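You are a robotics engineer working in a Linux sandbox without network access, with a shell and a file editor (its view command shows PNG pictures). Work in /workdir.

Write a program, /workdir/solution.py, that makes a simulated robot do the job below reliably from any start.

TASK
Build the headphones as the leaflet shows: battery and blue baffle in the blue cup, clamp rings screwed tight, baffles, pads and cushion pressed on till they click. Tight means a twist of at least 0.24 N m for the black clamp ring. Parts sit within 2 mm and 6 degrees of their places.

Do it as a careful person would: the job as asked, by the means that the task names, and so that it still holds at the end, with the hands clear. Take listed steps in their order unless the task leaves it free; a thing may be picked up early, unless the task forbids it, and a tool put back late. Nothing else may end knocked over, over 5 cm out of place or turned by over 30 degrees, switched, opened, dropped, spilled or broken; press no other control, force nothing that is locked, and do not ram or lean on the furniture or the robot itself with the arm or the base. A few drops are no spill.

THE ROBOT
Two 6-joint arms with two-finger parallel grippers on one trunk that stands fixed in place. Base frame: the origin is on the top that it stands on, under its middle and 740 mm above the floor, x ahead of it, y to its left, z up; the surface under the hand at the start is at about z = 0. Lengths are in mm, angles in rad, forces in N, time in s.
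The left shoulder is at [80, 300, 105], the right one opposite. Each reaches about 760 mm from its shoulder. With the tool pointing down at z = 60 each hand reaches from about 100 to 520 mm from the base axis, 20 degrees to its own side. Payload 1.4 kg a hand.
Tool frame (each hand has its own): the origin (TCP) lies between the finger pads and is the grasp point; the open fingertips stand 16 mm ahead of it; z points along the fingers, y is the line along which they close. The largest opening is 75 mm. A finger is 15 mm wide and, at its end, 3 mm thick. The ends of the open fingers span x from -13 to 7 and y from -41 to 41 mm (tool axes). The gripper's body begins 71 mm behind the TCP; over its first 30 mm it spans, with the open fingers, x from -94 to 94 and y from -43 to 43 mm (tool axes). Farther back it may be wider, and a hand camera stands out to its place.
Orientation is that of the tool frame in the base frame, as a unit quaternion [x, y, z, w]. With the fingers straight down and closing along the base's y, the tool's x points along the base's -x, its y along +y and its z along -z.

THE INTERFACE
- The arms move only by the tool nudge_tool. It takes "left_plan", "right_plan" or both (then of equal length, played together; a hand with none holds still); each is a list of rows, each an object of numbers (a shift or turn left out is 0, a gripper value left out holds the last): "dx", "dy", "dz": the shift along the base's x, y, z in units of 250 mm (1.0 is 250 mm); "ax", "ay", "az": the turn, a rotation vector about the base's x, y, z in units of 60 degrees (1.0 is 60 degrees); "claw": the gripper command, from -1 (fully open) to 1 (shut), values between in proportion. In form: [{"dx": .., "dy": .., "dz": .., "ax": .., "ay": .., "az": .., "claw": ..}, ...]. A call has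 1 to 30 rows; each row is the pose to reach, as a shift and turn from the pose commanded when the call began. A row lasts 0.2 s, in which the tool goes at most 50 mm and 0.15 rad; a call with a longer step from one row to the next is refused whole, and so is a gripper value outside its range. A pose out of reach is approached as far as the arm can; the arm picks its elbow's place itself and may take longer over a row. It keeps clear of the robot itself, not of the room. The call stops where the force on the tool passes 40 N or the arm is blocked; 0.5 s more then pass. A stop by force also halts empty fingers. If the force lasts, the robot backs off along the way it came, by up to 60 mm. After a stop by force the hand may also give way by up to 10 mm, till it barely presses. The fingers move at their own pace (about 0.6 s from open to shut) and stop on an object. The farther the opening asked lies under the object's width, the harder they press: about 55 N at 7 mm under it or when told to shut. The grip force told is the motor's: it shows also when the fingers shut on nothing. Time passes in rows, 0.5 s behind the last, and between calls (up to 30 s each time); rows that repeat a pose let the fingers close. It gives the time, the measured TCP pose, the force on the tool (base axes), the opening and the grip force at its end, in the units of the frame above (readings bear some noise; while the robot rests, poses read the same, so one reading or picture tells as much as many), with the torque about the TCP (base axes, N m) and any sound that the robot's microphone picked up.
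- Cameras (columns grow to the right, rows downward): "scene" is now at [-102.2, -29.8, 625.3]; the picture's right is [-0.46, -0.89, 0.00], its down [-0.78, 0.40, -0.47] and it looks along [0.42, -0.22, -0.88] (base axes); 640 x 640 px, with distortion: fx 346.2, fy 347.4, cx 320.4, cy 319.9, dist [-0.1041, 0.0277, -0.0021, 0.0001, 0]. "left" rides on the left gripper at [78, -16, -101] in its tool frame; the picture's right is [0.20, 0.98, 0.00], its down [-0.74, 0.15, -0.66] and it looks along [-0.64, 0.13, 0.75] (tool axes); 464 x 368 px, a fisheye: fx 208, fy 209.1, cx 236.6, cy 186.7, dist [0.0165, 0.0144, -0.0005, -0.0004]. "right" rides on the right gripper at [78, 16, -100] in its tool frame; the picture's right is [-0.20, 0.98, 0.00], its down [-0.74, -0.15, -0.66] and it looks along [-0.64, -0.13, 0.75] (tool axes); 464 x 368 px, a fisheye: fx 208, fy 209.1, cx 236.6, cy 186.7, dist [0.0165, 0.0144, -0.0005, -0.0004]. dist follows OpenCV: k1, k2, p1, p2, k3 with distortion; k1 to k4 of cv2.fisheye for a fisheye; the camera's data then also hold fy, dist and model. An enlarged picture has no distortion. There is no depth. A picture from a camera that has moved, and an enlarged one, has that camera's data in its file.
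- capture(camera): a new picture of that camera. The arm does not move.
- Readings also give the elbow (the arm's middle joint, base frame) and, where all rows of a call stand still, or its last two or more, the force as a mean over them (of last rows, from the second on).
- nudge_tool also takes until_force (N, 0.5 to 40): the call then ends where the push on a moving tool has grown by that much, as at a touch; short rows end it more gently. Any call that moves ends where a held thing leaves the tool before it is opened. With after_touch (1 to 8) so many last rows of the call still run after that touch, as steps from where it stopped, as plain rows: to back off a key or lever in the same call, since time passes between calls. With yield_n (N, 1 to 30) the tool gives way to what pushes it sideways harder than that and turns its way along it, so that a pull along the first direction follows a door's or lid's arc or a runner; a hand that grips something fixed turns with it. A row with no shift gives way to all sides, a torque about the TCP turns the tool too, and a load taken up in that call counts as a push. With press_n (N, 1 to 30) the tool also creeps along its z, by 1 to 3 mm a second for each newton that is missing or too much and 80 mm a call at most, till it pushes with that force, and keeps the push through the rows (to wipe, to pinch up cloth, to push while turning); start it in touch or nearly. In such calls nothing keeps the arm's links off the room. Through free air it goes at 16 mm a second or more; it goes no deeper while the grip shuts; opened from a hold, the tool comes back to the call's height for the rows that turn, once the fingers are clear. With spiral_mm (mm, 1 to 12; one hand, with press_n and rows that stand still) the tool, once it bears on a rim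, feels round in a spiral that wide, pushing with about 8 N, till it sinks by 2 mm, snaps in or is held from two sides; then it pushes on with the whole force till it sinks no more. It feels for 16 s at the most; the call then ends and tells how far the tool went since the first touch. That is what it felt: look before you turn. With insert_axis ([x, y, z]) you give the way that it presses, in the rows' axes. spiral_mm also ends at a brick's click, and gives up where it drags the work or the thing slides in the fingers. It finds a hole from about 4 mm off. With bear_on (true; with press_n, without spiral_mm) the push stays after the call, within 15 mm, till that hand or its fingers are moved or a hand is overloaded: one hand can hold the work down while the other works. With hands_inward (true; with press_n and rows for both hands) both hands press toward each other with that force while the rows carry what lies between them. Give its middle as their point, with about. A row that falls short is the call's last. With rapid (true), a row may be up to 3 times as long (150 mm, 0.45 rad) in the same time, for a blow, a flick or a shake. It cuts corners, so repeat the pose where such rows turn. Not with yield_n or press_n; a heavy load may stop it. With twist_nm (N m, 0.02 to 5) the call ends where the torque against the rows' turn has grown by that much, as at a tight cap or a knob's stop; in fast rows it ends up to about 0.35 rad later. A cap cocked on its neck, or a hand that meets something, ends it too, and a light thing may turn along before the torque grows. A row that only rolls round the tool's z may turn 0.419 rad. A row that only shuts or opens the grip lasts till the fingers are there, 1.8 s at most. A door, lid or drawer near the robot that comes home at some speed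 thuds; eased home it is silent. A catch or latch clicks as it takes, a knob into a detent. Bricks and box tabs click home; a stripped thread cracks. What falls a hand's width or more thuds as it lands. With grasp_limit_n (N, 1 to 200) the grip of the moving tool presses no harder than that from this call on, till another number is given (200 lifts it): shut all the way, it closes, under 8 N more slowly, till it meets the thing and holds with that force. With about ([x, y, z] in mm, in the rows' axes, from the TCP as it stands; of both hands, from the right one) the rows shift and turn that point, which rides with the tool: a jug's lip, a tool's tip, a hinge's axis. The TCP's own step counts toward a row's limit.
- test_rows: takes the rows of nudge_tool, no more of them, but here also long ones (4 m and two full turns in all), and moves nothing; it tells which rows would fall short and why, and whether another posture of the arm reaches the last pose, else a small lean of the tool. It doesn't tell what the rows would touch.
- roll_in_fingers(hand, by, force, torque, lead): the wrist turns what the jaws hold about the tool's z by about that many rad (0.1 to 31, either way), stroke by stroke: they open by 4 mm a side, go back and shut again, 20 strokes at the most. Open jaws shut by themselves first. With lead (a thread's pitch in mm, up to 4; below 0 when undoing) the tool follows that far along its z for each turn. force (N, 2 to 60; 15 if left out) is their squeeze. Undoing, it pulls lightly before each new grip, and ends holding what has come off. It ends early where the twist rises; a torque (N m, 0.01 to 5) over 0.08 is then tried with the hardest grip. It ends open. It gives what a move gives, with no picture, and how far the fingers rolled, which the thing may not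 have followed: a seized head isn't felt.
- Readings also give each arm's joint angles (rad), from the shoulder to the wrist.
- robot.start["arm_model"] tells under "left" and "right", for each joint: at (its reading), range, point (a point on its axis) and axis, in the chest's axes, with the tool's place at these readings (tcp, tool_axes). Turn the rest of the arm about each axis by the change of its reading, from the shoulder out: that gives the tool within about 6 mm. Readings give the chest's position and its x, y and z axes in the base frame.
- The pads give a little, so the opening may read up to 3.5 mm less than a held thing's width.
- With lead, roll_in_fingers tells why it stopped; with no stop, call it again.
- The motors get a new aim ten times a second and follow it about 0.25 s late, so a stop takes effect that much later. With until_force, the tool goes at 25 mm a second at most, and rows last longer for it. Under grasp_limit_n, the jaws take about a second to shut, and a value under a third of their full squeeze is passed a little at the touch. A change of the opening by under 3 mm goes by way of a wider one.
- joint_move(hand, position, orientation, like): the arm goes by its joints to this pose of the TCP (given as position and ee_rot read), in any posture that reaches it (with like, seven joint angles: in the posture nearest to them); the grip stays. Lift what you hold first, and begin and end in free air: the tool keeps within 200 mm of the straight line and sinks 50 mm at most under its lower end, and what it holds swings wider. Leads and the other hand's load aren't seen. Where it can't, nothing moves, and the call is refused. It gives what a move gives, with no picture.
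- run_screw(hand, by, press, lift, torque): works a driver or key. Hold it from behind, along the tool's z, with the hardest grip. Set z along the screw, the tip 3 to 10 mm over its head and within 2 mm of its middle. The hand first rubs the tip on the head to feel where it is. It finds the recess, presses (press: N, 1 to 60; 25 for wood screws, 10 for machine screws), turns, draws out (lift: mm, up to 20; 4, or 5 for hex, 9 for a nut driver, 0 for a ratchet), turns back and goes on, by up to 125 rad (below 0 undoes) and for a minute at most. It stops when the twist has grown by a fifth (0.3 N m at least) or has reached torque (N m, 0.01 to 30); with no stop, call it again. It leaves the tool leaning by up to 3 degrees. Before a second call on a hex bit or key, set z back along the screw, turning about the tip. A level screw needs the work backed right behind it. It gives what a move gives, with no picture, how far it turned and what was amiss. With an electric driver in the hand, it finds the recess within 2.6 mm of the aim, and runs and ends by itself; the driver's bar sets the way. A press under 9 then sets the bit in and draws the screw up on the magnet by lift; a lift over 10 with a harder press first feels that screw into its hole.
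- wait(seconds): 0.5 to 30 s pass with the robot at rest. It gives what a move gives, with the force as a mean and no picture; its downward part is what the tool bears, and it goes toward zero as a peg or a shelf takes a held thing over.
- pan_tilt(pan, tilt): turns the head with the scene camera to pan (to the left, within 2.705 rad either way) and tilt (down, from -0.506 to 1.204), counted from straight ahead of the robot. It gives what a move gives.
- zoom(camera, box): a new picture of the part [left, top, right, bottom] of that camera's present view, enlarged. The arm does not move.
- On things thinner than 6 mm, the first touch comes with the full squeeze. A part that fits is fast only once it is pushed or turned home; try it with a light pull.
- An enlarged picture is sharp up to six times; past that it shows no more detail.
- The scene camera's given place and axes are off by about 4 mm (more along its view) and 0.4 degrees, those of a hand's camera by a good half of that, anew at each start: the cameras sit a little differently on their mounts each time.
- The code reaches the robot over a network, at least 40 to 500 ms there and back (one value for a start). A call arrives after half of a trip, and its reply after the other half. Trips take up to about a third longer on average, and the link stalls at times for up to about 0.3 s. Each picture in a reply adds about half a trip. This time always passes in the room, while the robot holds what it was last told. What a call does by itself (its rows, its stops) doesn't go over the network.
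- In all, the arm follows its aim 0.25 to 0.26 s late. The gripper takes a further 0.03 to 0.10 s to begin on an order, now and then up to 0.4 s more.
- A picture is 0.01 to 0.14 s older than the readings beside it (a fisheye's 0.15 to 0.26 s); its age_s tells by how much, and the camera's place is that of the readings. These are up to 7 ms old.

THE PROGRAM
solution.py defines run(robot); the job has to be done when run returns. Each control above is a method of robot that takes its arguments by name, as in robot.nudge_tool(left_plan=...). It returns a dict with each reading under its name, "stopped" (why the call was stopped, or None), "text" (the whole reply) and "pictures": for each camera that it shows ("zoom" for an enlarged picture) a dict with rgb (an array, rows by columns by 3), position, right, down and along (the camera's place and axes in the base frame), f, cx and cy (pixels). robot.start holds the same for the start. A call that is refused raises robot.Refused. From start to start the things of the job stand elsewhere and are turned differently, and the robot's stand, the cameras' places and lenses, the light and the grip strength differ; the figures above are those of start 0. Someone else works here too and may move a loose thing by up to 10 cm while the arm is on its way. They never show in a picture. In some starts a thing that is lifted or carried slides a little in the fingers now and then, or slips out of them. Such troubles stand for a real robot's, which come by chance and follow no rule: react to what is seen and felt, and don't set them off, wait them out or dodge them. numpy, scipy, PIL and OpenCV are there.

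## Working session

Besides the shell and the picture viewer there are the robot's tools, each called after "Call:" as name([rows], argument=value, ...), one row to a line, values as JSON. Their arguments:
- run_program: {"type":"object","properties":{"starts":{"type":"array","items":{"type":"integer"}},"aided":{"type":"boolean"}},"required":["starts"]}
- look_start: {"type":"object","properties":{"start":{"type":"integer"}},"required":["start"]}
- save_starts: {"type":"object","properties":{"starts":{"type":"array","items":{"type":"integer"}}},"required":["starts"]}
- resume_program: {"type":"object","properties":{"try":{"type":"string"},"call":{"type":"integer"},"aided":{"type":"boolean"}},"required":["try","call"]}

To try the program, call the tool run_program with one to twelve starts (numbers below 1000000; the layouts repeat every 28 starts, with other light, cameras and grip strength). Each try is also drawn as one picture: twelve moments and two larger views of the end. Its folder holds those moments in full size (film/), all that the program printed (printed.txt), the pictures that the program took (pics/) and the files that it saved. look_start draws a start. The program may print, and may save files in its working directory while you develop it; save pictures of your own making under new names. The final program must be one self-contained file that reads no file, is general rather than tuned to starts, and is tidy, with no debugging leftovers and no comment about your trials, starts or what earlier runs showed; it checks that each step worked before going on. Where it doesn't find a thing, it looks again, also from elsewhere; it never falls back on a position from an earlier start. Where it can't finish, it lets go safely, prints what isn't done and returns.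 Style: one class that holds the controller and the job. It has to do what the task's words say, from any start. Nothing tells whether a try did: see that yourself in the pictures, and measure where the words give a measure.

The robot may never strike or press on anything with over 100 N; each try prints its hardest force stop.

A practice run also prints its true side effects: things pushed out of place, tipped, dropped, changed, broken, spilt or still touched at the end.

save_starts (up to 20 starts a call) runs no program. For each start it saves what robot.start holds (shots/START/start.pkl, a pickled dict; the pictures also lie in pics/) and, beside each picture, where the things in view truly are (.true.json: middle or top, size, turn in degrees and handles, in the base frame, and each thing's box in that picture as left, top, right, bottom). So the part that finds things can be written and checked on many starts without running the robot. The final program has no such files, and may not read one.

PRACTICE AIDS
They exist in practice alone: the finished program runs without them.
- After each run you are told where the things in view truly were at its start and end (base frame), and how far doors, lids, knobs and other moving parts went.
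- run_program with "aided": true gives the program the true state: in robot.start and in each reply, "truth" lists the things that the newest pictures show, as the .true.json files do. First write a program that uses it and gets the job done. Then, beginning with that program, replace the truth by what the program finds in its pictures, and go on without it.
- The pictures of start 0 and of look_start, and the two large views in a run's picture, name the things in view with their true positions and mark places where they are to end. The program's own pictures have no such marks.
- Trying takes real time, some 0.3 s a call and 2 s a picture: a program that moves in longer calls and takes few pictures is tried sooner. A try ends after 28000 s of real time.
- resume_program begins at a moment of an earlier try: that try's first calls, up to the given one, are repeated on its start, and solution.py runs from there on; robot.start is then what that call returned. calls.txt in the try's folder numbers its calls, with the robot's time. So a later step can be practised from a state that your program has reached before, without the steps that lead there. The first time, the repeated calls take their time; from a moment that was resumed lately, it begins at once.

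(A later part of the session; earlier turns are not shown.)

```bash
cd /workdir; for f in core lab exp4 exp5 exp6 exp7 exp8 exp9 exp10; do echo "#### $f"; cat dev/$f.py; done; cat dev/lg; cat solution.py
```

```text
#### core
import glob,pickle,sys,os
_src=''.join(open(f).read() for f in sorted(glob.glob('/workdir/src/*.py')))
import linecache; linecache.cache['SRC']=(len(_src),None,_src.splitlines(True),'SRC'); exec(compile(_src,'SRC','exec'))
from mont import mont
np.set_printoptions(precision=2,suppress=True,linewidth=220)
def V(c):
    v=Record(lens={k:c[k] for k in c if k!='rgb'},raw=c['rgb'],rgb=cv2.GaussianBlur(c['rgb'].astype(np.float32),(0,0),.7),pose=axes_pose(c['position'],[c['right'],c['down'],c['along']]),blockers=[])
    return v
def drawv(v,items,scale=1.5,flip=True):
    im=cv2.resize(np.clip(getattr(v,'raw',v.rgb),0,255).astype(np.uint8),None,fx=scale,fy=scale,interpolation=cv2.INTER_CUBIC)
    for m,T in items:
        rows=m(v,T) if callable(m) else outline(v,m,T)
        if not len(rows): continue
        for u,w in zip((project(v,carry(T,rows[:,:3]))+.5)*scale-.5,rows[:,6:9]): cv2.circle(im,(int(u[0]*16),int(u[1]*16)),12,(0,255,0) if w.any() else (255,0,255),-1,cv2.LINE_AA,4)
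    return np.ascontiguousarray(im[::-1,::-1]) if flip else im
def loadv(tag):
    C=[]
    for n in(2,22,23,14):
        for p in pickle.load(open(f'/workdir/runs/006_start{n}/data.pkl','rb'))['pics']:
            if tag in p['tag']: v=V(p); v.n=n; v.P=p['P']; v.tag=p['tag']; v.true=[t for t in p['truth'] if norm(np.array(t['centre'])-p['P'])<3]; C.append(v)
    return C
def bundle(C,build,g,free,its=6,prior=spread(20,20,20,.1,.1,.1),reaches=(4,3,2,2,1.5,1.5,1.5,1.5,1.5,1.5),quiet=False):
    """C: views with .T ; build(g dict)->shape"""
    g=dict(g); ng=len(free); h=np.array([.01]*3+[1e-4]*3)
    def pts(m,v,T,idx,flip):
        e=m.edges[idx]; sight=unit(e[:,:3]-carry(inv(T),v.pose[:3,3])); side=unit(np.cross(e[:,3:6],sight))*flip
        return e[:,:3]+e[:,12:13]*side
    for it in range(its):
        n=ng+6*len(C); A=np.zeros((n,n)); B=np.zeros(n); rs=[]; m=build(g); ms=[]
        for k in free:
            for d in(.002,-.002):
                mm=build({**g,k:g[k]+d})
                if len(mm.edges)==len(m.edges): break
            ms.append((mm,d))
        for k,v in enumerate(C):
            T=v.T; rows=outline(v,m,T,2000); U,N,ok=find_edges(v,rows,T,reaches[it]); rows,U,N=rows[ok],U[ok],N[ok]
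            e=m.edges; sight=unit(e[:,:3]-carry(inv(T),v.pose[:3,3])); side=unit(np.cross(e[:,3:6],sight)); fl=np.where(dot(side,e[:,6:9]+e[:,9:12])<0,-1,1)[:,None]
            from scipy.spatial import cKDTree
            idx=cKDTree(e[:,:3]+e[:,12:13]*side*fl).query(rows[:,:3])[1]
            f=lambda x,mm:dot(project(v,carry(T@pose(x[:3],x[3:]),pts(mm,v,T,idx,fl[idx])))-U,N)
            z=np.zeros(6); r=f(z,m); J=np.stack([(f(z,mm)-r)/d for mm,d in ms]+[(f(np.eye(6)[j]*h[j],m)-r)/h[j] for j in range(6)],1)
            w=1/(1+(r/max(reaches[it]/3,.5))**2); I=np.r_[:ng,ng+6*k:ng+6*k+6]
            A[np.ix_(I,I)]+=J.T@(J*w[:,None]); B[I]+=J.T@(w*r); rs.append(r)
        A+=np.diag(np.r_[np.ones(ng)*2,np.tile(1/np.diag(prior),len(C))]); x=-np.linalg.solve(A,B)
        for j,k in enumerate(free): g[k]+=x[j]
        for k,v in enumerate(C): v.T=v.T@pose(x[ng+6*k:ng+6*k+3],x[ng+6*k+3:ng+6*k+6])
    sd=np.sqrt(np.diag(inv(A))[:ng])
    print(', '.join('%s=%.2f(%.2f)'%(k,g[k],s) for k,s in zip(free,sd)),'med',np.median(abs(np.concatenate(rs))).round(3)); return g
def multi(v,m,T,prior,starts,reach=50):
    o=[fit(v,m,slide(v,m,T@s,reach),prior,most=150) for s in starts]; b=max(o,key=lambda f:f.score)
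    return fit(v,m,b.pose,prior,(3,2,1.5))
def bundle2(C,build,g,free,reaches=(5,4,3,2,2,1.5,1.5,1.5),sig=(1.,1,1,.004,.004,1e-4),common=(5,5,5,.003,.003,1e-4),only=None):
    """views carry .T0 (nominal pose of the shape); poses = T0 * (common + own)"""
    from scipy.spatial import cKDTree
    g=dict(g); ng=len(free); h=np.array([.01]*3+[1e-4]*3); X=np.array([getattr(v,'x',np.zeros(6)) for v in C]); c=X.mean(0); W=1/np.square(sig)
    def pts(m,v,T,idx,flip):
        e=m.edges[idx]; sight=unit(e[:,:3]-carry(inv(T),v.pose[:3,3])); return e[:,:3]+e[:,12:13]*unit(np.cross(e[:,3:6],sight))*flip
    for reach in reaches:
        n=ng+6+6*len(C); A=np.zeros((n,n)); B=np.zeros(n); rs=[]; m=build(g); ms=[]
        for k in free:
            for d in(.002,-.002):
                mm=build({**g,k:g[k]+d})
                if len(mm.edges)==len(m.edges): break
            ms.append((mm,d))
        for k,v in enumerate(C):
            P=lambda x:v.T0@pose(x[:3],x[3:]); T=P(X[k]); rows=outline(v,m,T,2000); U,N,ok=find_edges(v,rows,T,reach); rows,U,N=rows[ok],U[ok],N[ok]
            e=m.edges; sight=unit(e[:,:3]-carry(inv(T),v.pose[:3,3])); side=unit(np.cross(e[:,3:6],sight)); fl=np.where(dot(side,e[:,6:9]+e[:,9:12])<0,-1,1)[:,None]
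            idx=cKDTree(e[:,:3]+e[:,12:13]*side*fl).query(rows[:,:3])[1]
            f=lambda x,mm:dot(project(v,carry(P(X[k]+x),pts(mm,v,T,idx,fl[idx])))-U,N)
            z=np.zeros(6); r=f(z,m); J=np.stack([(f(z,mm)-r)/d for mm,d in ms]+[(f(np.eye(6)[j]*h[j],m)-r)/h[j] for j in range(6)],1)
            w=.3/(1+(r/max(reach/3,.5))**2); o=ng+6+6*k; I=np.r_[:ng,o:o+6]; A[np.ix_(I,I)]+=J.T@(J*w[:,None]); B[I]+=J.T@(w*r); rs.append(r)
            Jp=np.c_[-np.eye(6),np.eye(6)]; I=np.r_[ng:ng+6,o:o+6]; A[np.ix_(I,I)]+=Jp.T@(Jp*W[:,None]); B[I]+=Jp.T@(W*(X[k]-c))
        A[:ng,:ng]+=np.eye(ng); A[ng:ng+6,ng:ng+6]+=np.diag(1/np.square(common)); B[ng:ng+6]+=c/np.square(common); x=-np.linalg.solve(A,B)
        for j,k in enumerate(free): g[k]+=x[j]
        c=c+x[ng:ng+6]; X=X+x[ng+6:].reshape(-1,6)
    for v,x in zip(C,X): v.x=x; v.T=v.T0@pose(x[:3],x[3:])
    sd=np.sqrt(np.diag(inv(A))[:ng]); print(', '.join('%s=%.2f(%.2f)'%(k,g[k],s) for k,s in zip(free,sd)),'med',np.median(abs(np.concatenate(rs))).round(3),'common',c*[1,1,1,57,57,57],'sd',X.std(0)*[1,1,1,57,57,57]); return g
def section(C,rr,zz,path,scale=14,near=None):
    """edge evidence for circles (r,z) about the shape's axis"""
    a=np.linspace(0,2*pi,120,endpoint=False); R,Z=np.meshgrid(rr,zz); S=np.zeros(R.shape)
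    for v in C:
        P=np.stack([R[...,None]*np.cos(a),R[...,None]*np.sin(a),Z[...,None]+0*a],-1); u=project(v,carry(v.T,P)); t=unit(np.roll(u,-1,2)-np.roll(u,1,2)); n=np.stack([t[...,1],-t[...,0]],-1)
        d=norm(sample(v.rgb,u+.6*n)-sample(v.rgb,u-.6*n),axis=-1); S+=np.sqrt(np.minimum(d,40)).mean(-1)
    S=(S-S.min())/np.ptp(S); k=scale*(rr[1]-rr[0]); im=cv2.applyColorMap(cv2.resize((S[::-1]**1.5*255).astype(np.uint8),None,fx=k,fy=k,interpolation=cv2.INTER_CUBIC),cv2.COLORMAP_INFERNO)
    for r in range(int(np.ceil(rr[0]/5))*5,int(rr[-1]),5): x=int((r-rr[0])*scale+k/2); cv2.line(im,(x,0),(x,im.shape[0]),(90,90,90)); cv2.putText(im,str(r),(x+2,12),0,.4,(255,255,255))
    for z in range(int(np.ceil(zz[0]/5))*5,int(zz[-1]),5): y=int((zz[-1]-z)*scale+k/2); cv2.line(im,(0,y),(im.shape[1],y),(90,90,90)); cv2.putText(im,str(z),(2,y-2),0,.4,(255,255,255))
    cv2.imwrite(path,im)
#### lab
from core import *
import time,traceback
DOWN=np.diag([-1.,1,-1,1])
def down(p,yw=0,pitch=0): return pose(p)@yaw(yw)@pose(turn=[0,-pitch,0])@DOWN
class Lab(HeadphoneBuilder):
    def __init__(s,robot):
        s.log=[]; s.views=[]; s.truth=robot.start.get('truth'); s.n=int(os.getcwd().split('start')[-1].split('_')[0]); s.f=open('log.txt','w')
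        super().__init__(robot)
    def p(s,*a): print('[%d %.0f]'%(len(s.log),s.readings['time_s']),*a,file=s.f,flush=True)
    def call(s,c,**k):
        r=super().call(c,**k)
        if r.get('truth'): s.truth=r['truth']
        s.log.append(dict(c=c,k=k,r={a:b for a,b in r.items() if a!='pictures'},q=[a.q for a in s.arms],aim=[a.aim for a in s.arms]))
        known=('time_s','left_','right_','chest','head','text','pictures','truth','stopped')
        ex={a:b for a,b in r.items() if not a.startswith(known) and 'joints allow' not in a and 'times; it has' not in a}
        if ex or r.get('stopped'): s.p('  !',c,r.get('stopped'),ex)
        return r
    def picture(s,camera,view,point,radius):
        v=super().picture(camera,view,point,radius); v.i=len(s.log); v.raw=v.lens['rgb']
        arm=[a for a in s.arms if a.name==camera]
        s.views.append(dict(i=v.i,cam=camera,pose=v.pose,lens={k:x for k,x in v.lens.items() if k!='rgb'},tag=getattr(s,'tag',''),**(dict(q=arm[0].q,tool=s.tool(arm[0]),mount=arm[0].mount,opening=arm[0].opening,error=arm[0].error) if arm else {})))
        return v
    def show(s,v,items,tag=''): cv2.imwrite('v%03d_%s.jpg'%(v.i,tag),drawv(v,items,1)[...,::-1],[1,90])
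    def find(s,name): return [t for t in s.truth if name in t['name']]
    def save(s): pickle.dump(dict(log=s.log,views=s.views,frame=s.frame,arms=[dict(error=a.error,doubt=a.doubt,mount=a.mount) for a in s.arms],model=s.robot.start.get('arm_model')),open('data.pkl','wb'))

def loadrun(name):
    d='/workdir/runs/'+name; D=Record(**pickle.load(open(d+'/data.pkl','rb'))); D.dir=d; D.n=int(name.split('start')[-1].split('_')[0])
    D.chains=[make_chain(D.model[h],np.array([0,0,105.])) for h in('left','right')]; return D
def getv(D,m):
    f=sorted(glob.glob(D.dir+'/pics/*.png'),key=lambda f:int(os.path.basename(f).split('_')[0]))[-len(D.views):][[x['i'] for x in D.views].index(m['i'])]; raw=cv2.imread(f)[...,::-1].copy()
    v=Record(**m); v.raw=raw; v.rgb=cv2.GaussianBlur(raw.astype(np.float32),(0,0),.7); v.blockers=[]
    if 'tool' in m: v.blockers=[lambda p:hand_distance(carry(inv(m['tool']),p),m['opening'])-.6]
    return v
#### exp4
from lab import *
NAMES={'battery':'battery','module':'module','felt':'felt','blue baffle':'blue baffle','red baffle':'red baffle','driver':'driver','grille':'grille','clamp':'ring','ear pad':'pad','cushion':'cushion'}
D6=np.array([1,1,1,57.3,57.3,57.3])
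class X(Lab):
    def setup(b):
        T=b.robot.start['truth']; F=[t for t in T if 'frame' in t['name']][0]['centre']; b.frame=pose([F[0],F[1],12])
        for t in T:
            for k,n in NAMES.items():
                if k in t['name']:
                    K=KINDS[n]; P=pose(t['centre'])@yaw(np.radians(t['yaw'])+(pi/2 if n=='cushion' else 0))@pose([-K.middle[0],0,-t['size'][2]/2])
                    b.parts.append(Record(name=n,kind=K,pose=P,tilt=t['tilt'],done=False))
        for a in b.arms: b.anchor(a); a.ready=False
    def calibrate(b,arm):
        cs=sorted(CUP,key=lambda c:norm(b.cup_pose(c)[:2,3]-arm.chain.base))
        ok=False
        for k,(colour,yw,pitch,h) in enumerate([(cs[0],0,0,85),(cs[1],.7,.3,75),(cs[0],-.9,0,70)]):
            C=b.cup_pose(colour); az=np.arctan2(*(C[:2,3]-arm.chain.base)[::-1]); T=down(C[:3,3]+[0,0,h],az+yw,pitch); T=pose(T[:3,:3]@[-(h-60)*.4,0,0])@T
            if b.joints(arm,T)[1]<.05: continue
            b.travel(arm,T,100,75)
            if not ok: ok=b.find_fingers(arm)
            b.forget(arm); v=b.look(arm,C[:3,3]+[0,0,22],80 if k==0 else 58); b.fix(arm,v,CUP[colour],C,100 if k==0 else 40)
        arm.ready=True; b.p('cal',ok,arm.error*([57]*6+[1]*6+[57]*3))
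    def locate(b,v,part,T,sig,reach,tries=1):
        m=part.kind.model; prior=spread(*sig[:5],sig[5] if part.kind.symmetry<24 else 1e-4); rng=np.random.default_rng(1)
        T1=slide(v,m,T,reach) if reach else T
        S=[T1]+[T1@pose(rng.normal(size=3)*.7,rng.normal(size=3)*np.sqrt(np.diag(prior))[3:]*.7) for _ in range(tries-1)]
        f=max((fit(v,m,s,prior,mean=T,most=150) for s in S),key=lambda f:f.score)
        return fit(v,m,f.pose,prior,(3,2,1.5),mean=T)
    def pick(b,part,goal,pitches=(0,-.2,.2,-.4,.4,-.6,.6)):
        o=b.options(part,goal,pitches)[0]; arm=o.arm; K=part.kind
        if not arm.ready: b.calibrate(arm)
        other=[a for a in b.arms if a is not arm][0]
        if abs(b.tool(other)[1,3])<380: b.travel(other,down([250,other.side*450,120],other.side*.67),120)
        G=part.pose@o.hold; b.travel(arm,pose([0,0,40])@G,100,75); b.tag=part.name
        v=b.look(arm,carry(part.pose,K.middle),K.radius+22); f=b.locate(v,part,part.pose,(6,6,2,.02,.02,.1),50,5); b.show(v,[(K.model,f.pose)],'see')
        b.p('see',part.name,arm.name,'%.2f %.2f'%(o.cost,f.score),change(part.pose,f.pose)*D6); part.pose=f.pose
        G=part.pose@o.hold; b.glide(arm,pose([0,0,10])@G,15,o.width+10); b.glide(arm,G,4); b.settle(arm,G,1,2); T=b.tool(arm)
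        b.p(' at',twist(inv(G)@T)*D6); b.jaws(arm,0); H=inv(b.tool(arm))@part.pose; b.p(' grip',arm.opening,b.readings[arm.name+'_finger_force'],twist(inv(T)@b.tool(arm))*D6)
        b.glide(arm,pose([0,0,20])@b.tool(arm),8); arm.held=H; b.inhand(arm,part); return arm,o
    def inhand(b,arm,part,v=None):
        K=part.kind; P=b.tool(arm)@arm.held; own=v is None
        if own: v=b.look(arm,carry(P,K.middle),K.radius+12)
        f=b.locate(v,part,P,(1.5,1.5,1.5,.04,.04,.04),12 if own else 0,5 if own else 2); b.p(' held %.2f'%f.score,twist(inv(P)@f.pose)*D6)
        if own: b.show(v,[(K.model,f.pose)],'held')
        if f.score>.4: arm.held=inv(b.tool(arm))@f.pose
    def sight(b,arm,part,colour,tag,share=.5):
        C=b.cup_pose(colour); K=part.kind; b.forget(arm,share); v=b.look(arm,C[:3,3]+[0,0,28],56); b.inhand(arm,part,v)
        P=b.tool(arm)@arm.held; Pi=inv(P); v.blockers.append(lambda p:distances(K.model,carry(Pi,p)).min(0)-.5); T=b.tool(arm)
        ok=b.fix(arm,v,CUP[colour],C,20 if share==1 else 0); P=b.tool(arm)@arm.held
        b.p(' fix',ok,change(T,b.tool(arm))*D6); v.blockers=[]; b.show(v,[(CUP[colour],C),(K.model,P)],tag)
        return b.off(part,colour,P)
    def off(b,part,colour,P):
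        S=b.seat_pose(part,colour); t=twist(inv(S)@P)
        if part.kind.symmetry==24: R=inv(S)@P; t[3:]=np.cross([0,0,1],R[:3,2])
        elif part.kind.symmetry==2: t[5]=wrap(2*np.arctan2((inv(S)@P)[1,0],(inv(S)@P)[0,0]))/2
        return t*D6
    def aimfor(b,arm,part,colour,near=False):
        S=b.seat_pose(part,colour)
        if near:
            R=inv(S)@b.tool(arm)@arm.held; a=np.arctan2(R[1,0],R[0,0]); n=part.kind.symmetry
            return S@yaw(a if n==24 else round(a*n/2/pi)*2*pi/n)@inv(arm.held)
        Ts=S@b.turns(part)@inv(arm.held); c=b.strain(arm,pose([0,0,1.5])@Ts,part.kind.entry+14,arm.opening+3,part,True); b.p(' place cost',c.min())
        return Ts[c.argmin()]
    def over(b,arm,part,colour):
        T=b.aimfor(arm,part,colour); up=max(part.kind.entry+6,0); b.travel(arm,pose([0,0,up])@T,95)
        b.p('over',b.sight(arm,part,colour,'over',1)); return b.aimfor(arm,part,colour,True)
    def state(b,arm,part,colour,tag): b.p(tag,b.off(part,colour,b.tool(arm)@arm.held),'F',b.readings[arm.name+'_force'],arm.opening)
    def wiggle(b,arm,T,z0,z1,r0,r1,n=24,per=5.):
        q=b.joints(arm,np.array([pose([0,0,z])@T for z in np.linspace(z0,z1,n)]),arm.q)[0]; J=forward(arm.chain,q[0],True)[1]; lev=norm(J[:2,3:5],axis=0)
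        a=np.arange(n)*2*pi/per; r=np.linspace(r0,r1,n); w=np.zeros((n,6)); w[:,3]=np.cos(a)*(r/lev[0]+.005); w[:,4]=np.sin(a)*(r/lev[1]+.004); w[-1]=0
        lead=np.clip((q[-1]-q[0])/.002,-1,1)*SLACK*.7*[1,1,1,0,0,1]; b.command(arm,q+w+lead); arm.lead=lead/SLACK/.7
def run(robot):
    b=X(robot)
    try:
        b.setup()
        for name,colour in(('battery','blue'),('module','red')):
< truncated lines 201-205 >
...3])@T,4); b.sight(arm,part,colour,'pre'); T=b.aimfor(arm,part,colour,True)
                if k>2: a=rng.uniform(0,7); T=pose([1.5*np.cos(a),1.5*np.sin(a),0])@T
                b.settle(arm,pose([0,0,e+2])@T,.5,2); b.state(arm,part,colour,'PRE '+mode)
                if mode=='plain': b.glide(arm,pose([0,0,-1.5])@T,1.5)
                if mode=='wig': b.wiggle(arm,T,e+1,-1.5,.5,3)
                if mode=='spiral':
                    r=b.call('nudge_tool',**{arm.name+'_plan':[{}]*3},press_n=6,spiral_mm=4,insert_axis=[0,0,-1]); b.p(r['text'][-600:]); arm.aim=forward(arm.chain,arm.q); arm.adrift=True
                b.state(arm,part,colour,'POST'); b.p('SEEN',b.sight(arm,part,colour,'post'))
            b.jaws(arm,arm.opening+6); b.glide(arm,pose([0,0,30])@b.tool(arm),8); part.pose=b.seat_pose(part,colour); b.anchor(arm)
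    except Exception: b.p(traceback.format_exc())
    finally: b.save()
#### exp5
from exp4 import *
KP=np.array([90,90,90,10,10,10.])
class Y(X):
    def ck(b,k):
        st={a:v for a,v in b.__dict__.items() if a in('arms','parts','frame','extra')}; st['k']=k; st['model']=b.robot.start.get('arm_model')
        pickle.dump(st,open('/workdir/ck/%d_%.1f.pkl'%(b.n,b.readings['time_s']),'wb')); b.p('CK',k)
    @classmethod
    def make(cls,robot):
        if robot.start['time_s']<1: b=cls(robot); b.setup(); return b,0
        b=cls.__new__(cls); b.log=[]; b.views=[]; b.truth=robot.start.get('truth'); b.n=int(os.getcwd().split('start')[-1].split('_')[0]); b.f=open('log.txt','w'); b.robot=robot; b.sounds=''
        fs=glob.glob('/workdir/ck/%d_*.pkl'%b.n); f=min(fs,key=lambda f:(round(abs(float(f.split('_')[-1][:-4])-robot.start['time_s']),1),-os.path.getmtime(f)))
        st=pickle.load(open(f,'rb')); k=st.pop('k'); robot.start['arm_model']=st.pop('model'); b.__dict__.update(st); b.read(robot.start); b.p('resumed',f,k)
        for p in b.parts: p.kind=KINDS[p.name]
        return b,k
    def park(b,arm):
        T=down([250,arm.side*np.clip(arm.side*b.frame[1,3]+470,300,450),120],0); T=down(T[:3,3],np.arctan2(*(T[:2,3]-arm.chain.base)[::-1]))
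        if norm((b.tool(arm)-T)[:3,3])>30: b.travel(arm,T,120)
    def pick(b,part,goal,pitches=(0,-.2,.2,-.4,.4,-.6,.6),limit=200):
        o=b.options(part,goal,pitches)[0]; arm=o.arm; K=part.kind
        b.park([a for a in b.arms if a is not arm][0])
        if not arm.ready: b.calibrate(arm)
        G=part.pose@o.hold; b.travel(arm,pose([0,0,40])@G,100,75); b.tag=part.name
        v=b.look(arm,carry(part.pose,K.middle),K.radius+22); f=b.locate(v,part,part.pose,(6,6,2,.02,.02,.1),50,5); b.show(v,[(K.model,f.pose)],'see')
        b.p('see',part.name,arm.name,'%.2f %.2f'%(o.cost,f.score),'pitch %.2f'%tilt(o.hold@DOWN),change(part.pose,f.pose)*D6); part.pose=f.pose
        G=part.pose@o.hold; b.glide(arm,pose([0,0,max(10,K.height-o.hold[2,3]+20)])@G,15,o.width+10); b.glide(arm,G,4); b.settle(arm,G,1,2); T=b.tool(arm)
        b.jaws(arm,0,grasp_limit_n=limit); H=inv(b.tool(arm))@part.pose; b.p(' at',twist(inv(G)@T)*D6,' grip',arm.opening,b.readings[arm.name+'_finger_force'])
        b.glide(arm,pose([0,0,20])@b.tool(arm),8); arm.held=H; b.inhand(arm,part); return arm,o
    def target(b,colour): return (CUP[colour],b.cup_pose(colour)) if colour else (BAND,b.frame@pose(APEX_AT))
    def hide(b,v,things):
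        for m,P in things: v.blockers.append(lambda p,m=m,Pi=inv(P):distances(m,carry(Pi,p)).min(0)-.5)
    def inside(b,colour,but=None): return [(p.kind.model,p.pose) for p in b.parts if p.done==colour and p is not but]
    def sight(b,arm,part,colour,tag,share=.5):
        M,C=b.target(colour); K=part.kind; b.forget(arm,share); v=b.look(arm,C[:3,3]+[0,0,28],max(56,K.radius+15)); b.inhand(arm,part,v)
        P=b.tool(arm)@arm.held; bl=list(v.blockers); b.hide(v,[(K.model,P)]+b.inside(colour)); T=b.tool(arm)
        ok=b.fix(arm,v,M,C,20 if share==1 else 0); P=b.tool(arm)@arm.held
        b.p(' fix',ok,change(T,b.tool(arm))*D6); v.blockers=bl; b.show(v,[(M,C),(K.model,P)],tag)
        return b.off(part,colour,P)
    def push(b,arm,forces,F=(0,0,-1),log=True):
        q=arm.q; J=forward(arm.chain,q,True)[1][:3]/1000; tau=J.T@np.array(F,float); g=tau/KP
        for f in forces:
            b.command(arm,np.array([q+g*f+np.sign(g)*SLACK*.5*(f>0)]*2)); r=b.readings
            if log: b.p('  push',f,change(b.tool(arm,q),b.tool(arm))*D6,r.get(arm.name+'_mean force'),r.get('sound',''))
    def relax(b,arm): b.command(arm,np.array([arm.q]*2)); arm.lead=np.zeros(6)
    def letgo(b,arm,part,colour,extra=6):
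        P=b.tool(arm)@arm.held; b.relax(arm); b.jaws(arm,arm.opening+extra); b.glide(arm,pose([0,0,35])@b.tool(arm),8); b.jaws(arm,75); part.pose=P; part.done=colour; b.check(arm,part,colour)
    def check(b,arm,part,colour):
        M,C=b.target(colour); K=part.kind; b.forget(arm,.7); v=b.look(arm,C[:3,3]+[0,0,28],max(56,K.radius+15)); bl=list(v.blockers); b.hide(v,b.inside(colour))
        ok=b.fix(arm,v,M,C,10); v.blockers=list(bl); b.hide(v,[(M,C)]+b.inside(colour,part)); f=b.locate(v,part,part.pose,(2,2,2,.04,.04,.04),8,5); part.pose=f.pose
        b.p('CHECK',ok,'%.2f'%f.score,b.off(part,colour,f.pose),[(t['name'],t['centre'],t['tilt']) for t in b.truth if norm(np.array(t['centre'][:2])-C[:2,3])<30]); b.show(v,[(M,C),(K.model,f.pose)],'check')
    def choose(b,name,colour):
        c=[p for p in b.parts if p.name==name and not p.done]; C=b.target(colour)[1]
        return min(c,key=lambda p:norm(p.pose[:3,3]-C[:3,3])+1000*(p.tilt>0))
    def lower(b,arm,part,colour,depth=1.5):
        e=part.kind.entry; T=b.over(arm,part,colour); b.glide(arm,pose([0,0,e+3])@T,4); b.sight(arm,part,colour,'pre'); T=b.aimfor(arm,part,colour,True)
        b.settle(arm,pose([0,0,e+2])@T,.5,2); b.state(arm,part,colour,'PRE'); b.glide(arm,pose([0,0,-depth])@T,1.5); b.state(arm,part,colour,'POST'); return T
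STEPS=[('battery','blue'),('felt','blue'),('blue baffle','blue'),('driver','blue'),('grille','blue'),('ring','blue')]
def run(robot):
    b,k0=Y.make(robot)
    try:
        for k,(name,colour) in list(enumerate(STEPS))[k0:]:
            b.ck(k); part=b.choose(name,colour)
            if name=='ring': break
            arm,o=b.pick(part,b.seat_pose(part,colour)); T=b.lower(arm,part,colour,4 if name!='battery' else 1.5)
            b.p('SEEN',b.sight(arm,part,colour,'post'))
            if 'baffle' in name: b.push(arm,[4,8,12,16,20,24,28,14,0]); b.p('SEEN',b.sight(arm,part,colour,'pressed'))
            b.letgo(arm,part,colour)
    except Exception: b.p(traceback.format_exc())
    finally: b.save()
#### exp6
from exp5 import *
class Z(Y):
    def inhand(b,arm,part,v=None):
        H=arm.held; super().inhand(arm,part,v)
        if v is not None: arm.held=H
    def drive(b,arm,Ts,Fs,lead=True):
        q=[arm.q]
        for T in Ts: q.append(b.joints(arm,T,q[-1])[0])
        q=np.array(q[1:]); J=forward(arm.chain,q,True)[1][:,:3]/1000; g=np.einsum('nij,ni->nj',J,np.array(Fs,float))/KP
        C=[];last=arm.q
        for x,y in zip(q,g): arm.lead=np.clip(arm.lead+(x-last)/.0008,-1,1); C.append(x+y+arm.lead*SLACK*.7); last=x
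        b.command(arm,np.array(C))
    def hook(b,arm,S,H,u,r,d,al,sgn,f,e):
        ax=np.cross([0,0,1],u)
        def at(off,z,a): c=S[:3,3]; return pose(c+u*off*sgn+[0,0,z+r*np.sin(a)],ax*a)@pose(-c)@S@inv(H)
        b.glide(arm,at(-d,e+2,al),4)
        n=int(e+3)//1; Ts=[at(-d,z,al) for z in np.linspace(e+2,-.5,n)]; Fs=[[0,0,0]]*n
        for k in range(1,7): Ts.append(at(-d+d*k/6,-.5,al)); Fs.append(u*sgn*f*k/6)
        Ts+= [Ts[-1]]; Fs+=[Fs[-1]]
        for k in range(1,6): Ts.append(at(0,-1,al*(1-k/5))); Fs.append(u*sgn*f*(1-k/10)+[0,0,-k*.6])
        for k in range(1,4): Ts.append(at(0,-1,0)); Fs.append(u*sgn*f*.5*(1-k/3)+[0,0,-3])
        b.drive(arm,Ts,Fs)
def run(robot):
    b,k0=Z.make(robot); rng=np.random.default_rng(0)
    try:
        name,colour=STEPS[k0]; part=b.choose(name,colour); arm,o=b.pick(part,b.seat_pose(part,colour)); T=b.over(arm,part,colour); e=3
        for mode in ['plain']*10+['wig']*8+['hook']*8:
            T=b.aimfor(arm,part,colour,True); b.glide(arm,pose([0,0,e+3])@T,4); s0=b.sight(arm,part,colour,'pre'); T=b.aimfor(arm,part,colour,True)
            a=rng.uniform(0,7); off=np.array([np.cos(a),np.sin(a),0])*(rng.uniform(0,1.) if mode=='plain' else 1.5); T=pose(off)@T
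            if mode=='plain': b.settle(arm,pose([0,0,e+2])@T,.5,1); b.glide(arm,pose([0,0,-2])@T,1.5)
            if mode=='wig': b.wiggle(arm,T,e+1,-2,.5,4,30)
            if mode=='hook': u=unit(b.tool(arm)[:3,0]*[1,1,0]); b.hook(arm,T@arm.held,arm.held,u,20,2.5,.07,1,4,e)
            s1=b.off(part,colour,b.tool(arm)@arm.held); s2=b.sight(arm,part,colour,mode); b.p('RES',mode,off[:2],s1[:3],s2[:5],b.readings[arm.name+'_force'],[(t['centre'],t['tilt']) for t in b.find('driver') if t['centre'][2]>30])
    except Exception: b.p(traceback.format_exc())
    finally: b.save()
#### exp7
from exp6 import *
class W(Z):
    def orbit(b,arm,C,tag,z=25,r=58,h0=0):
        az=np.arctan2(*(C[:2,3]-arm.chain.base)[::-1]); b.tag=tag
        for yw,pitch,h in ((-1.7,0,62),(-.85,.4,58),(0,-.3,70),(0,.6,55),(.85,0,80),(1.7,.2,60)):
            T=down(C[:3,3]+[0,0,h+h0],az+yw,pitch); T=pose(T[:3,:3]@[-(h-50)*.5-8,0,0])@T
            if b.joints(arm,T)[1]<.05: continue
            b.travel(arm,T,85+h0,75); b.look(arm,C[:3,3]+[0,0,z],r)
        b.tag=''
def run(robot):
    b,k0=W.make(robot)
    try:
        arm=b.arms[0]; b.orbit(arm,b.cup_pose('blue'),'orbit')
        if k0==3:
            for name in ('ring','driver','grille','pad','felt','red baffle','module','cushion'):
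                ps=[p for p in b.parts if p.name==name and not p.done and not p.tilt and 200<norm(p.pose[:2,3]-arm.chain.base)<440]
                if ps: p=ps[0]; b.p(name,p.pose[:3,3]); b.orbit(arm,p.pose,name,p.kind.height/2,p.kind.radius+14,p.kind.height-28)
    except Exception: b.p(traceback.format_exc())
    finally: b.save()
#### exp8
from exp7 import *
class U(W):
    def tr(b,n): return [(t['centre'],t['tilt'],t['yaw'],{k:v for k,v in t.items() if k not in('centre','tilt','yaw','name','size','box','handles')}) for t in b.find(n) if norm(np.array(t['centre'][:2])-b.frame[:2,3])<140]
    def lower(b,arm,part,colour,z1=-2,r=4):
        e=part.kind.entry; T=b.over(arm,part,colour); b.glide(arm,pose([0,0,e+3])@T,4); b.p('pre',b.sight(arm,part,colour,'pre')); T=b.aimfor(arm,part,colour,True)
        b.wiggle(arm,T,e+1,z1,.5,r,30); b.state(arm,part,colour,'POST'); b.p('SEEN',b.sight(arm,part,colour,'post')); return T
def run(robot):
    b,k0=U.make(robot)
    try:
        arm=b.arms[0]; b.orbit(arm,b.cup_pose('blue'),'orbit')
        part=b.choose('ring','blue'); arm,o=b.pick(part,b.seat_pose(part,'blue'),(0,)); T=b.lower(arm,part,'blue',1); b.p(b.tr('ring')); b.ck(6)
        for k in range(6):
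            r=b.call('roll_in_fingers',hand=arm.name,by=5,force=15,torque=.3,lead=2); b.p(r['text'].split('right_elbow')[1][-500:],r[arm.name+'_torque'],b.tool(arm)[:3,3]); b.look(arm,b.cup_pose('blue')[:3,3]+[0,0,28],56); b.p(b.tr('ring'))
            if 'tight' in r['text'] or 'twist' in r['text']: break
    except Exception: b.p(traceback.format_exc())
    finally: b.save()
#### exp9
from exp8 import *
class S(U):
    def tq(b,arm):
        r=b.readings; qc=inverse(arm.chain,arm.aim,arm.q)[0]; return 'z %.1f'%b.tool(arm)[2,3],'tq',r[arm.name+'_torque'],'F',r[arm.name+'_force'],'lag',((qc-arm.q)*1e3).round(0)
    def tt(b): return [(t['centre'],t['yaw']) for n in('clamp','blue baffle','frame') for t in b.find(n) if norm(np.array(t['centre'][:2])-b.frame[:2,3])<140]
def run(robot):
    b,k0=S.make(robot)
    try:
        arm=b.arms[0]; C=b.cup_pose('blue'); Ci=inv(C)
        part=b.choose('ring','blue'); arm,o=b.pick(part,b.seat_pose(part,'blue'),(0,)); T=b.lower(arm,part,'blue',0); b.p(b.tt()); b.ck(6)
        for stroke in range(5):
            T0=b.tool(arm); P=T0@arm.held; T0=pose(np.r_[C[:2,3]-P[:2,3],0])@T0; a=0
            while arm.q[5]>-1.5:
                Ts=[C@yaw(-(a+k*.1))@Ci@T0 for k in range(1,5)]; a+=.4; dz=b.tool(arm)[2,3]-T0[2,3]
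                b.drive(arm,[pose([0,0,dz])@T for T in Ts],[[0,0,-3]]*4); b.look(arm,C[:3,3]+[0,0,28],56) if a%.8<.1 or a%.8>.7 else 0
                b.p(stroke,'%.1f'%a,*b.tq(arm),b.tt() if b.log[-1]['c']=='zoom' else '')
                if abs(inverse(arm.chain,arm.aim,arm.q)[0][5]-arm.q[5])>.045: raise Exception('tight')
            b.relax(arm); b.jaws(arm,66); T1=b.tool(arm); T1=pose(np.r_[C[:2,3]-T1[:2,3],0])@T1; back=1.6-arm.q[5]
            b.drive(arm,[C@yaw(x)@Ci@T1 for x in np.linspace(0,back,25)],[[0,0,0]]*25); b.jaws(arm,0,grasp_limit_n=20); b.p('regrip',arm.opening,arm.q[5])
    except Exception: b.p(traceback.format_exc()[-200:])
    finally: b.save()
#### exp10
from exp9 import *
class Q(S):
    def arc(b,arm,T,C,sign,step=.1,lim=1.85):
        Ts=np.array([C@yaw(sign*a)@inv(C)@T for a in np.arange(0,4.6,step)]); qs=[arm.q]
        for X in Ts:
            q,room=b.joints(arm,X,qs[-1])
            if room<.03 or q[5]*sign>lim: break
            qs.append(q)
        return Ts[:len(qs)-1]
    def lag(b,arm): return (inverse(arm.chain,arm.aim,arm.q)[0]-arm.q)*1e3
def run(robot):
    b,k0=Q.make(robot); F=[0,0,-10]
    try:
        arm=b.arms[0]; C=b.cup_pose('blue'); tight=0
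        for stroke in range(6):
            b.relax(arm); b.jaws(arm,66); T=b.tool(arm); T=down(C[:3,3]+[0,0,30.5+5+16],np.arctan2(-T[1,0],-T[0,0]))@pose([-.5,0,0]); Ts=b.arc(arm,T,C,1,.14); b.drive(arm,Ts,np.zeros((len(Ts),3)))
            b.forget(arm,.7); v=b.look(arm,C[:3,3]+[0,0,28],56); b.hide(v,[(KINDS['ring'].model,C@pose([0,0,30]))]+b.inside('blue')); ok=b.fix(arm,v,CUP['blue'],C,15); T=Ts[-1]; b.settle(arm,T,1,2)
            b.jaws(arm,0,grasp_limit_n=20); b.p('regrip',ok,arm.opening,b.readings['left_finger_force'],twist(inv(T)@b.tool(arm))*D6,b.tt())
            T=b.tool(arm); Ts=b.arc(arm,T,C,-1,.02); b.drive(arm,[T]*2,[np.array(F)/2,F]); k=0
            while k<len(Ts)-1:
                n=1 if tight else 15; ks=np.arange(k+5,min(k+16,len(Ts)),5) if not tight else [k+1]
                if not len(ks): break
                k=ks[-1]; b.drive(arm,Ts[ks],[F]*len(ks)); L=b.lag(arm); r=b.readings
                if tight or k%45==0: b.p(stroke,'%.2f'%(k*.02),'z %.1f'%b.tool(arm)[2,3],r['left_torque'][2],L.round(0),'q6 %.3f'%arm.q[5])
                if L[5]<-28 or tight:
                    tight+=1
                    if tight==1: b.p('rise',L.round(0),r['left_torque'])
                    if tight%5==1: b.look(arm,C[:3,3]+[0,0,28],56); b.p(b.tt())
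                if L[5]<-75 or tight>22: raise Exception('tight')
    except Exception: b.p(traceback.format_exc()[-100:])
    finally: b.look(arm,C[:3,3]+[0,0,28],56); b.p(b.tt()); b.ck(7); b.save()
#!/bin/bash
grep -v "${2:- fix True\|place cost}" /workdir/runs/$1*/log.txt | sed 's/\.0,/,/g; s/\.0)/)/g; s/\.0]/]/g; s/  */ /g; s/\. / /g; s/\[ /[/g' | cut -c1-${3:-200}
import sys; sys.path.insert(0,'/workdir/dev')
from exp10 import run
```

```bash
cd /workdir; ls runs start0/pics pics ck; cat start0/pics/000_scene.json | head -50
```

```text
ck:
18_1.6.pkl
18_109.1.pkl
18_141.2.pkl
18_168.8.pkl
18_41.8.pkl
18_71.6.pkl
20_1.7.pkl
20_105.8.pkl
20_131.4.pkl
20_159.1.pkl
20_182.5.pkl
20_205.2.pkl
20_311.1.pkl
20_320.1.pkl
20_40.9.pkl
20_67.9.pkl

pics:
a.png
b.png
leaf.png
leaf2.png
m0.png
m12.png
m18.png
m24.png
m6.png
parts.png

runs:
003_start1
004_start2
005_start3
005_start4
006_start14
006_start2
006_start20
006_start22
006_start23
006_start7
007_start4
007_start7
008_start0
008_start2
008_start9
009_start0
009_start2
009_start4
009_start9
010_start18
010_start20
011_start20
012_start20
013_start20
014_start20
015_start20
016_start20
017_start20
018_start20
019_start20
020_start20

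start0/pics:
000_left.json
000_left.png
000_right.json
000_right.png
000_scene.json
000_scene.png
{"position": [-102.2, -29.8, 625.3], "right": [-0.4585, -0.8887, 0.0], "down": [-0.7841, 0.4045, -0.4708], "along": [0.4184, -0.2158, -0.8823], "f": 346.2, "cx": 320.4, "cy": 319.9, "fy": 347.4, "dist": [-0.1041, 0.0277, -0.0021, 0.0001, 0], "model": "radial", "age_s": 0.043}
```

View /workdir/start0/pics/000_scene.png

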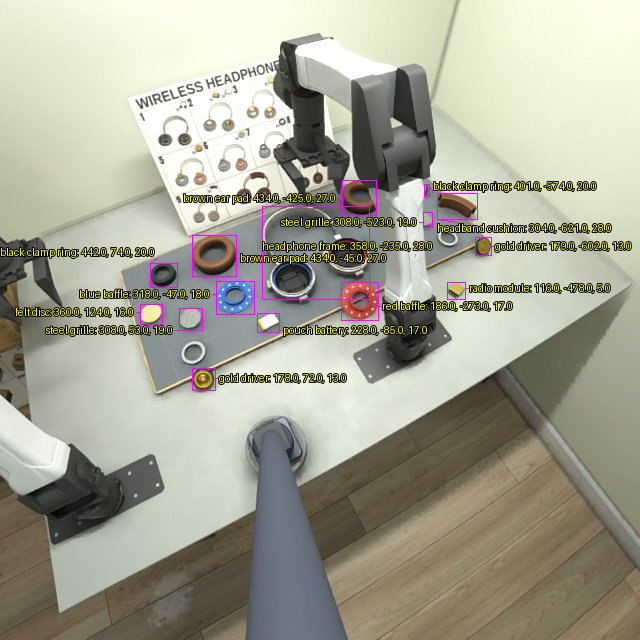

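View /workdir/pics/leaf.png

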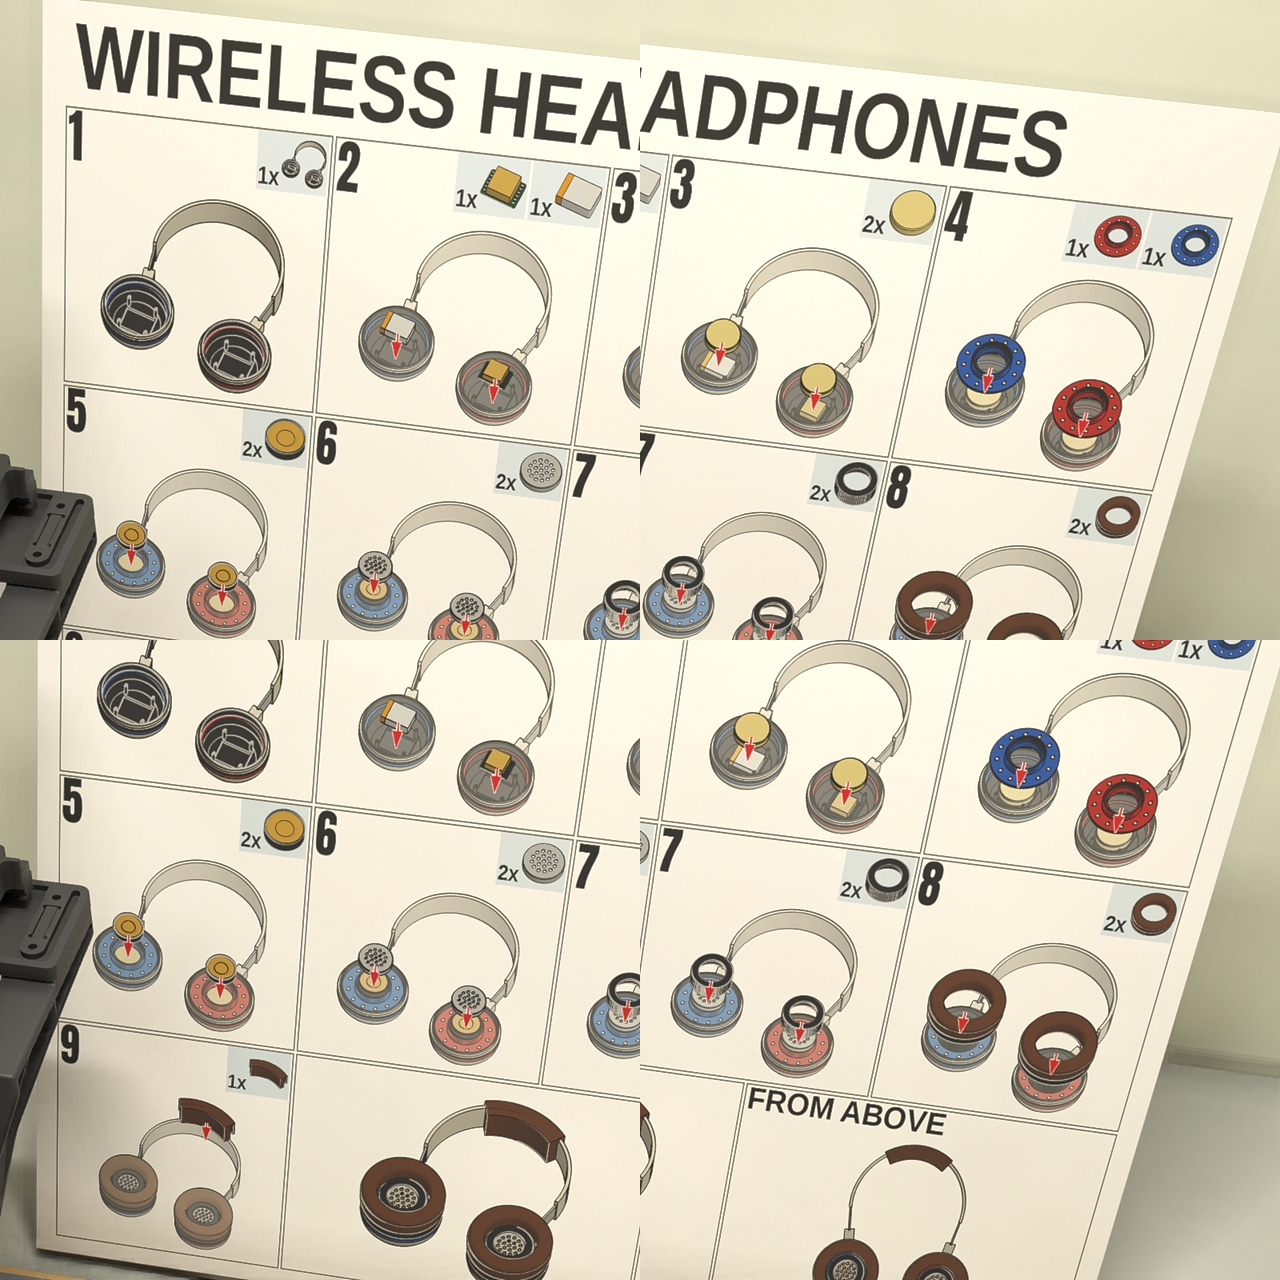

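```bash
cd /workdir; dev/lg 020 | tail -70; ls runs/020_start20
```

```text
[0 183] resumed /workdir/ck/20_182.5.pkl 6
[6 191] regrip True 52.8 16.4 [-0.02 -0.94 -1.3 0.17 0.2 -0.15] [([288, 31, 50], -75), ([288, 31, 40], -105), ([358, -35, 28], -90)]
[10 196] ! nudge_tool None {'heard': 'pop'}
[10 196] 0 0.90 z 62.7 0.11 [4 38 18 -24 28 -8.] q6 0.897
[13 200] 0 1.80 z 62.6 0.12 [5 37 18 -40 0 -8.] q6 0.086
[16 204] ! nudge_tool None {'heard': 'snap'}
[16 204] 0 2.70 z 63.0 0.1 [3 28 27 -24 -26 -7.] q6 -0.721
[19 208] 0 3.60 z 63.3 0.09 [4 24 38 3 -36 -6.] q6 -1.580
[27 221] regrip True 53.0 15.7 [-0.89 -0.5 0.49 0.03 -0.1 -0.12] [([288, 31, 49], 66), ([288, 31, 40], -106), ([358, -35, 28], -90)]
[31 226] 1 0.90 z 60.7 0.09 [4 39 15 -25 34 -10.] q6 0.880
[34 230] 1 1.80 z 60.5 0.06 [6 35 19 -43 0 -6.] q6 0.068
[37 234] 1 2.70 z 60.4 0.08 [6 19 36 -32 -32 -13.] q6 -0.730
[40 238] 1 3.60 z 60.2 0.06 [3 24 31 14 -40 -6.] q6 -1.595
[49 252] regrip True 52.4 16.6 [0.88 -0.37 -1.42 -0 0.19 0.34] [([288, 31, 48], -151), ([288, 31, 40], -106), ([358, -35, 28], -90)]
[53 258] 2 0.90 z 62.8 0.12 [5 45 10 -16 26 -10.] q6 0.867
[56 261] 2 1.80 z 62.9 0.07 [3 37 19 -39 -2 -12.] q6 0.059
[59 265] 2 2.70 z 63.1 0.11 [3 22 35 -29 -28 -12.] q6 -0.749
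[62 269] 2 3.60 z 63.2 0.08 [4 22 39 5 -36 -8.] q6 -1.614
[70 283] regrip True 53.2 16.5 [-1.03 -0.57 0.17 0.05 -0.2 -0.22] [([288, 31, 47], -8), ([288, 31, 40], -107), ([358, -36, 28], -90)]
[74 288] 3 0.90 z 61.0 0.15 [6 41 12 -22 35 -13.] q6 0.864
[77 291] 3 1.80 z 59.8 0.21 [9 33 18 -39 -3 -29.] q6 0.072
[77 291] rise [9 33 18 -39 -3 -29.] [0.07, 0.08, 0.21]
[78 291] [([288, 31, 47], -105), ([288, 31, 40], -115), ([357, -36, 28], -91)]
[79 292] 3 1.82 z 60.0 0.17 [8 17 35 -47 2 -24.] q6 0.049
[80 293] 3 1.84 z 60.0 0.18 [5 22 28 -40 -4 -22.] q6 0.030
[81 294] 3 1.86 z 60.1 0.16 [6 21 13 -33 -9 -22.] q6 0.012
[82 295] 3 1.88 z 59.9 0.19 [7 21 13 -33 -9 -25.] q6 -0.003
[83 296] 3 1.90 z 59.9 0.19 [6 20 13 -33 -11 -19.] q6 -0.026
[84 296] [([289, 31, 47], -111), ([289, 31, 40], -120), ([357, -36, 28], -91)]
[85 297] 3 1.92 z 60.0 0.18 [7 21 12 -32 -9 -21.] q6 -0.042
[86 298] 3 1.94 z 60.0 0.17 [9 21 12 -32 -8 -22.] q6 -0.059
[87 299] 3 1.96 z 60.0 0.21 [8 20 14 -33 -3 -24.] q6 -0.075
[88 300] 3 1.98 z 60.0 0.15 [8 19 15 -34 -8 -22.] q6 -0.094
[89 300] 3 2.00 z 60.0 0.15 [8 20 21 -33 -10 -22.] q6 -0.112
[90 300] [([289, 31, 47], -117), ([289, 31, 40], -124), ([357, -36, 28], -91)]
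[91 301] 3 2.02 z 59.9 0.15 [9 19 26 -33 -9 -23.] q6 -0.129
[92 302] 3 2.04 z 59.8 0.16 [7 22 27 -29 -7 -23.] q6 -0.147
[93 303] 3 2.06 z 59.9 0.21 [9 22 12 -29 -13 -23.] q6 -0.164
[94 304] 3 2.08 z 59.9 0.16 [7 21 12 -29 -8 -22.] q6 -0.183
[95 305] 3 2.10 z 59.9 0.16 [8 20 14 -30 -15 -21.] q6 -0.202
[96 305] [([289, 31, 47], -122), ([289, 31, 40], -129), ([357, -36, 28], -91)]
[97 306] 3 2.12 z 59.9 0.23 [8 19 20 -31 -11 -21.] q6 -0.220
[98 307] 3 2.14 z 59.8 0.22 [8 18 33 -32 -13 -22.] q6 -0.237
[99 308] 3 2.16 z 59.8 0.19 [7 17 34 -32 -15 -21.] q6 -0.255
[100 308] 3 2.18 z 59.8 0.18 [9 20 30 -28 -15 -22.] q6 -0.272
[101 309] 3 2.20 z 59.8 0.19 [8 21 30 -27 -10 -22.] q6 -0.290
[102 309] [([289, 31, 47], -127), ([289, 31, 40], -133), ([357, -36, 28], -91)]
[103 310] 3 2.22 z 59.8 0.18 [8 20 27 -27 -12 -23.] q6 -0.307
[104 311] 3 2.24 z 59.6 0.14 [9 20 31 -27 -12 -22.] q6 -0.325
[104 311] 22: raise Exception('tight')
 ^^^^^^^^^^^^^^^^^^^^^^^^
Exception: tight

[105 311] [([289, 31, 47], -130), ([289, 31, 40], -135), ([357, -36, 28], -91)]
[105 311] CK 7
calls.txt
data.pkl
film
film.png
log.txt
pics
printed.txt
solution.py
```

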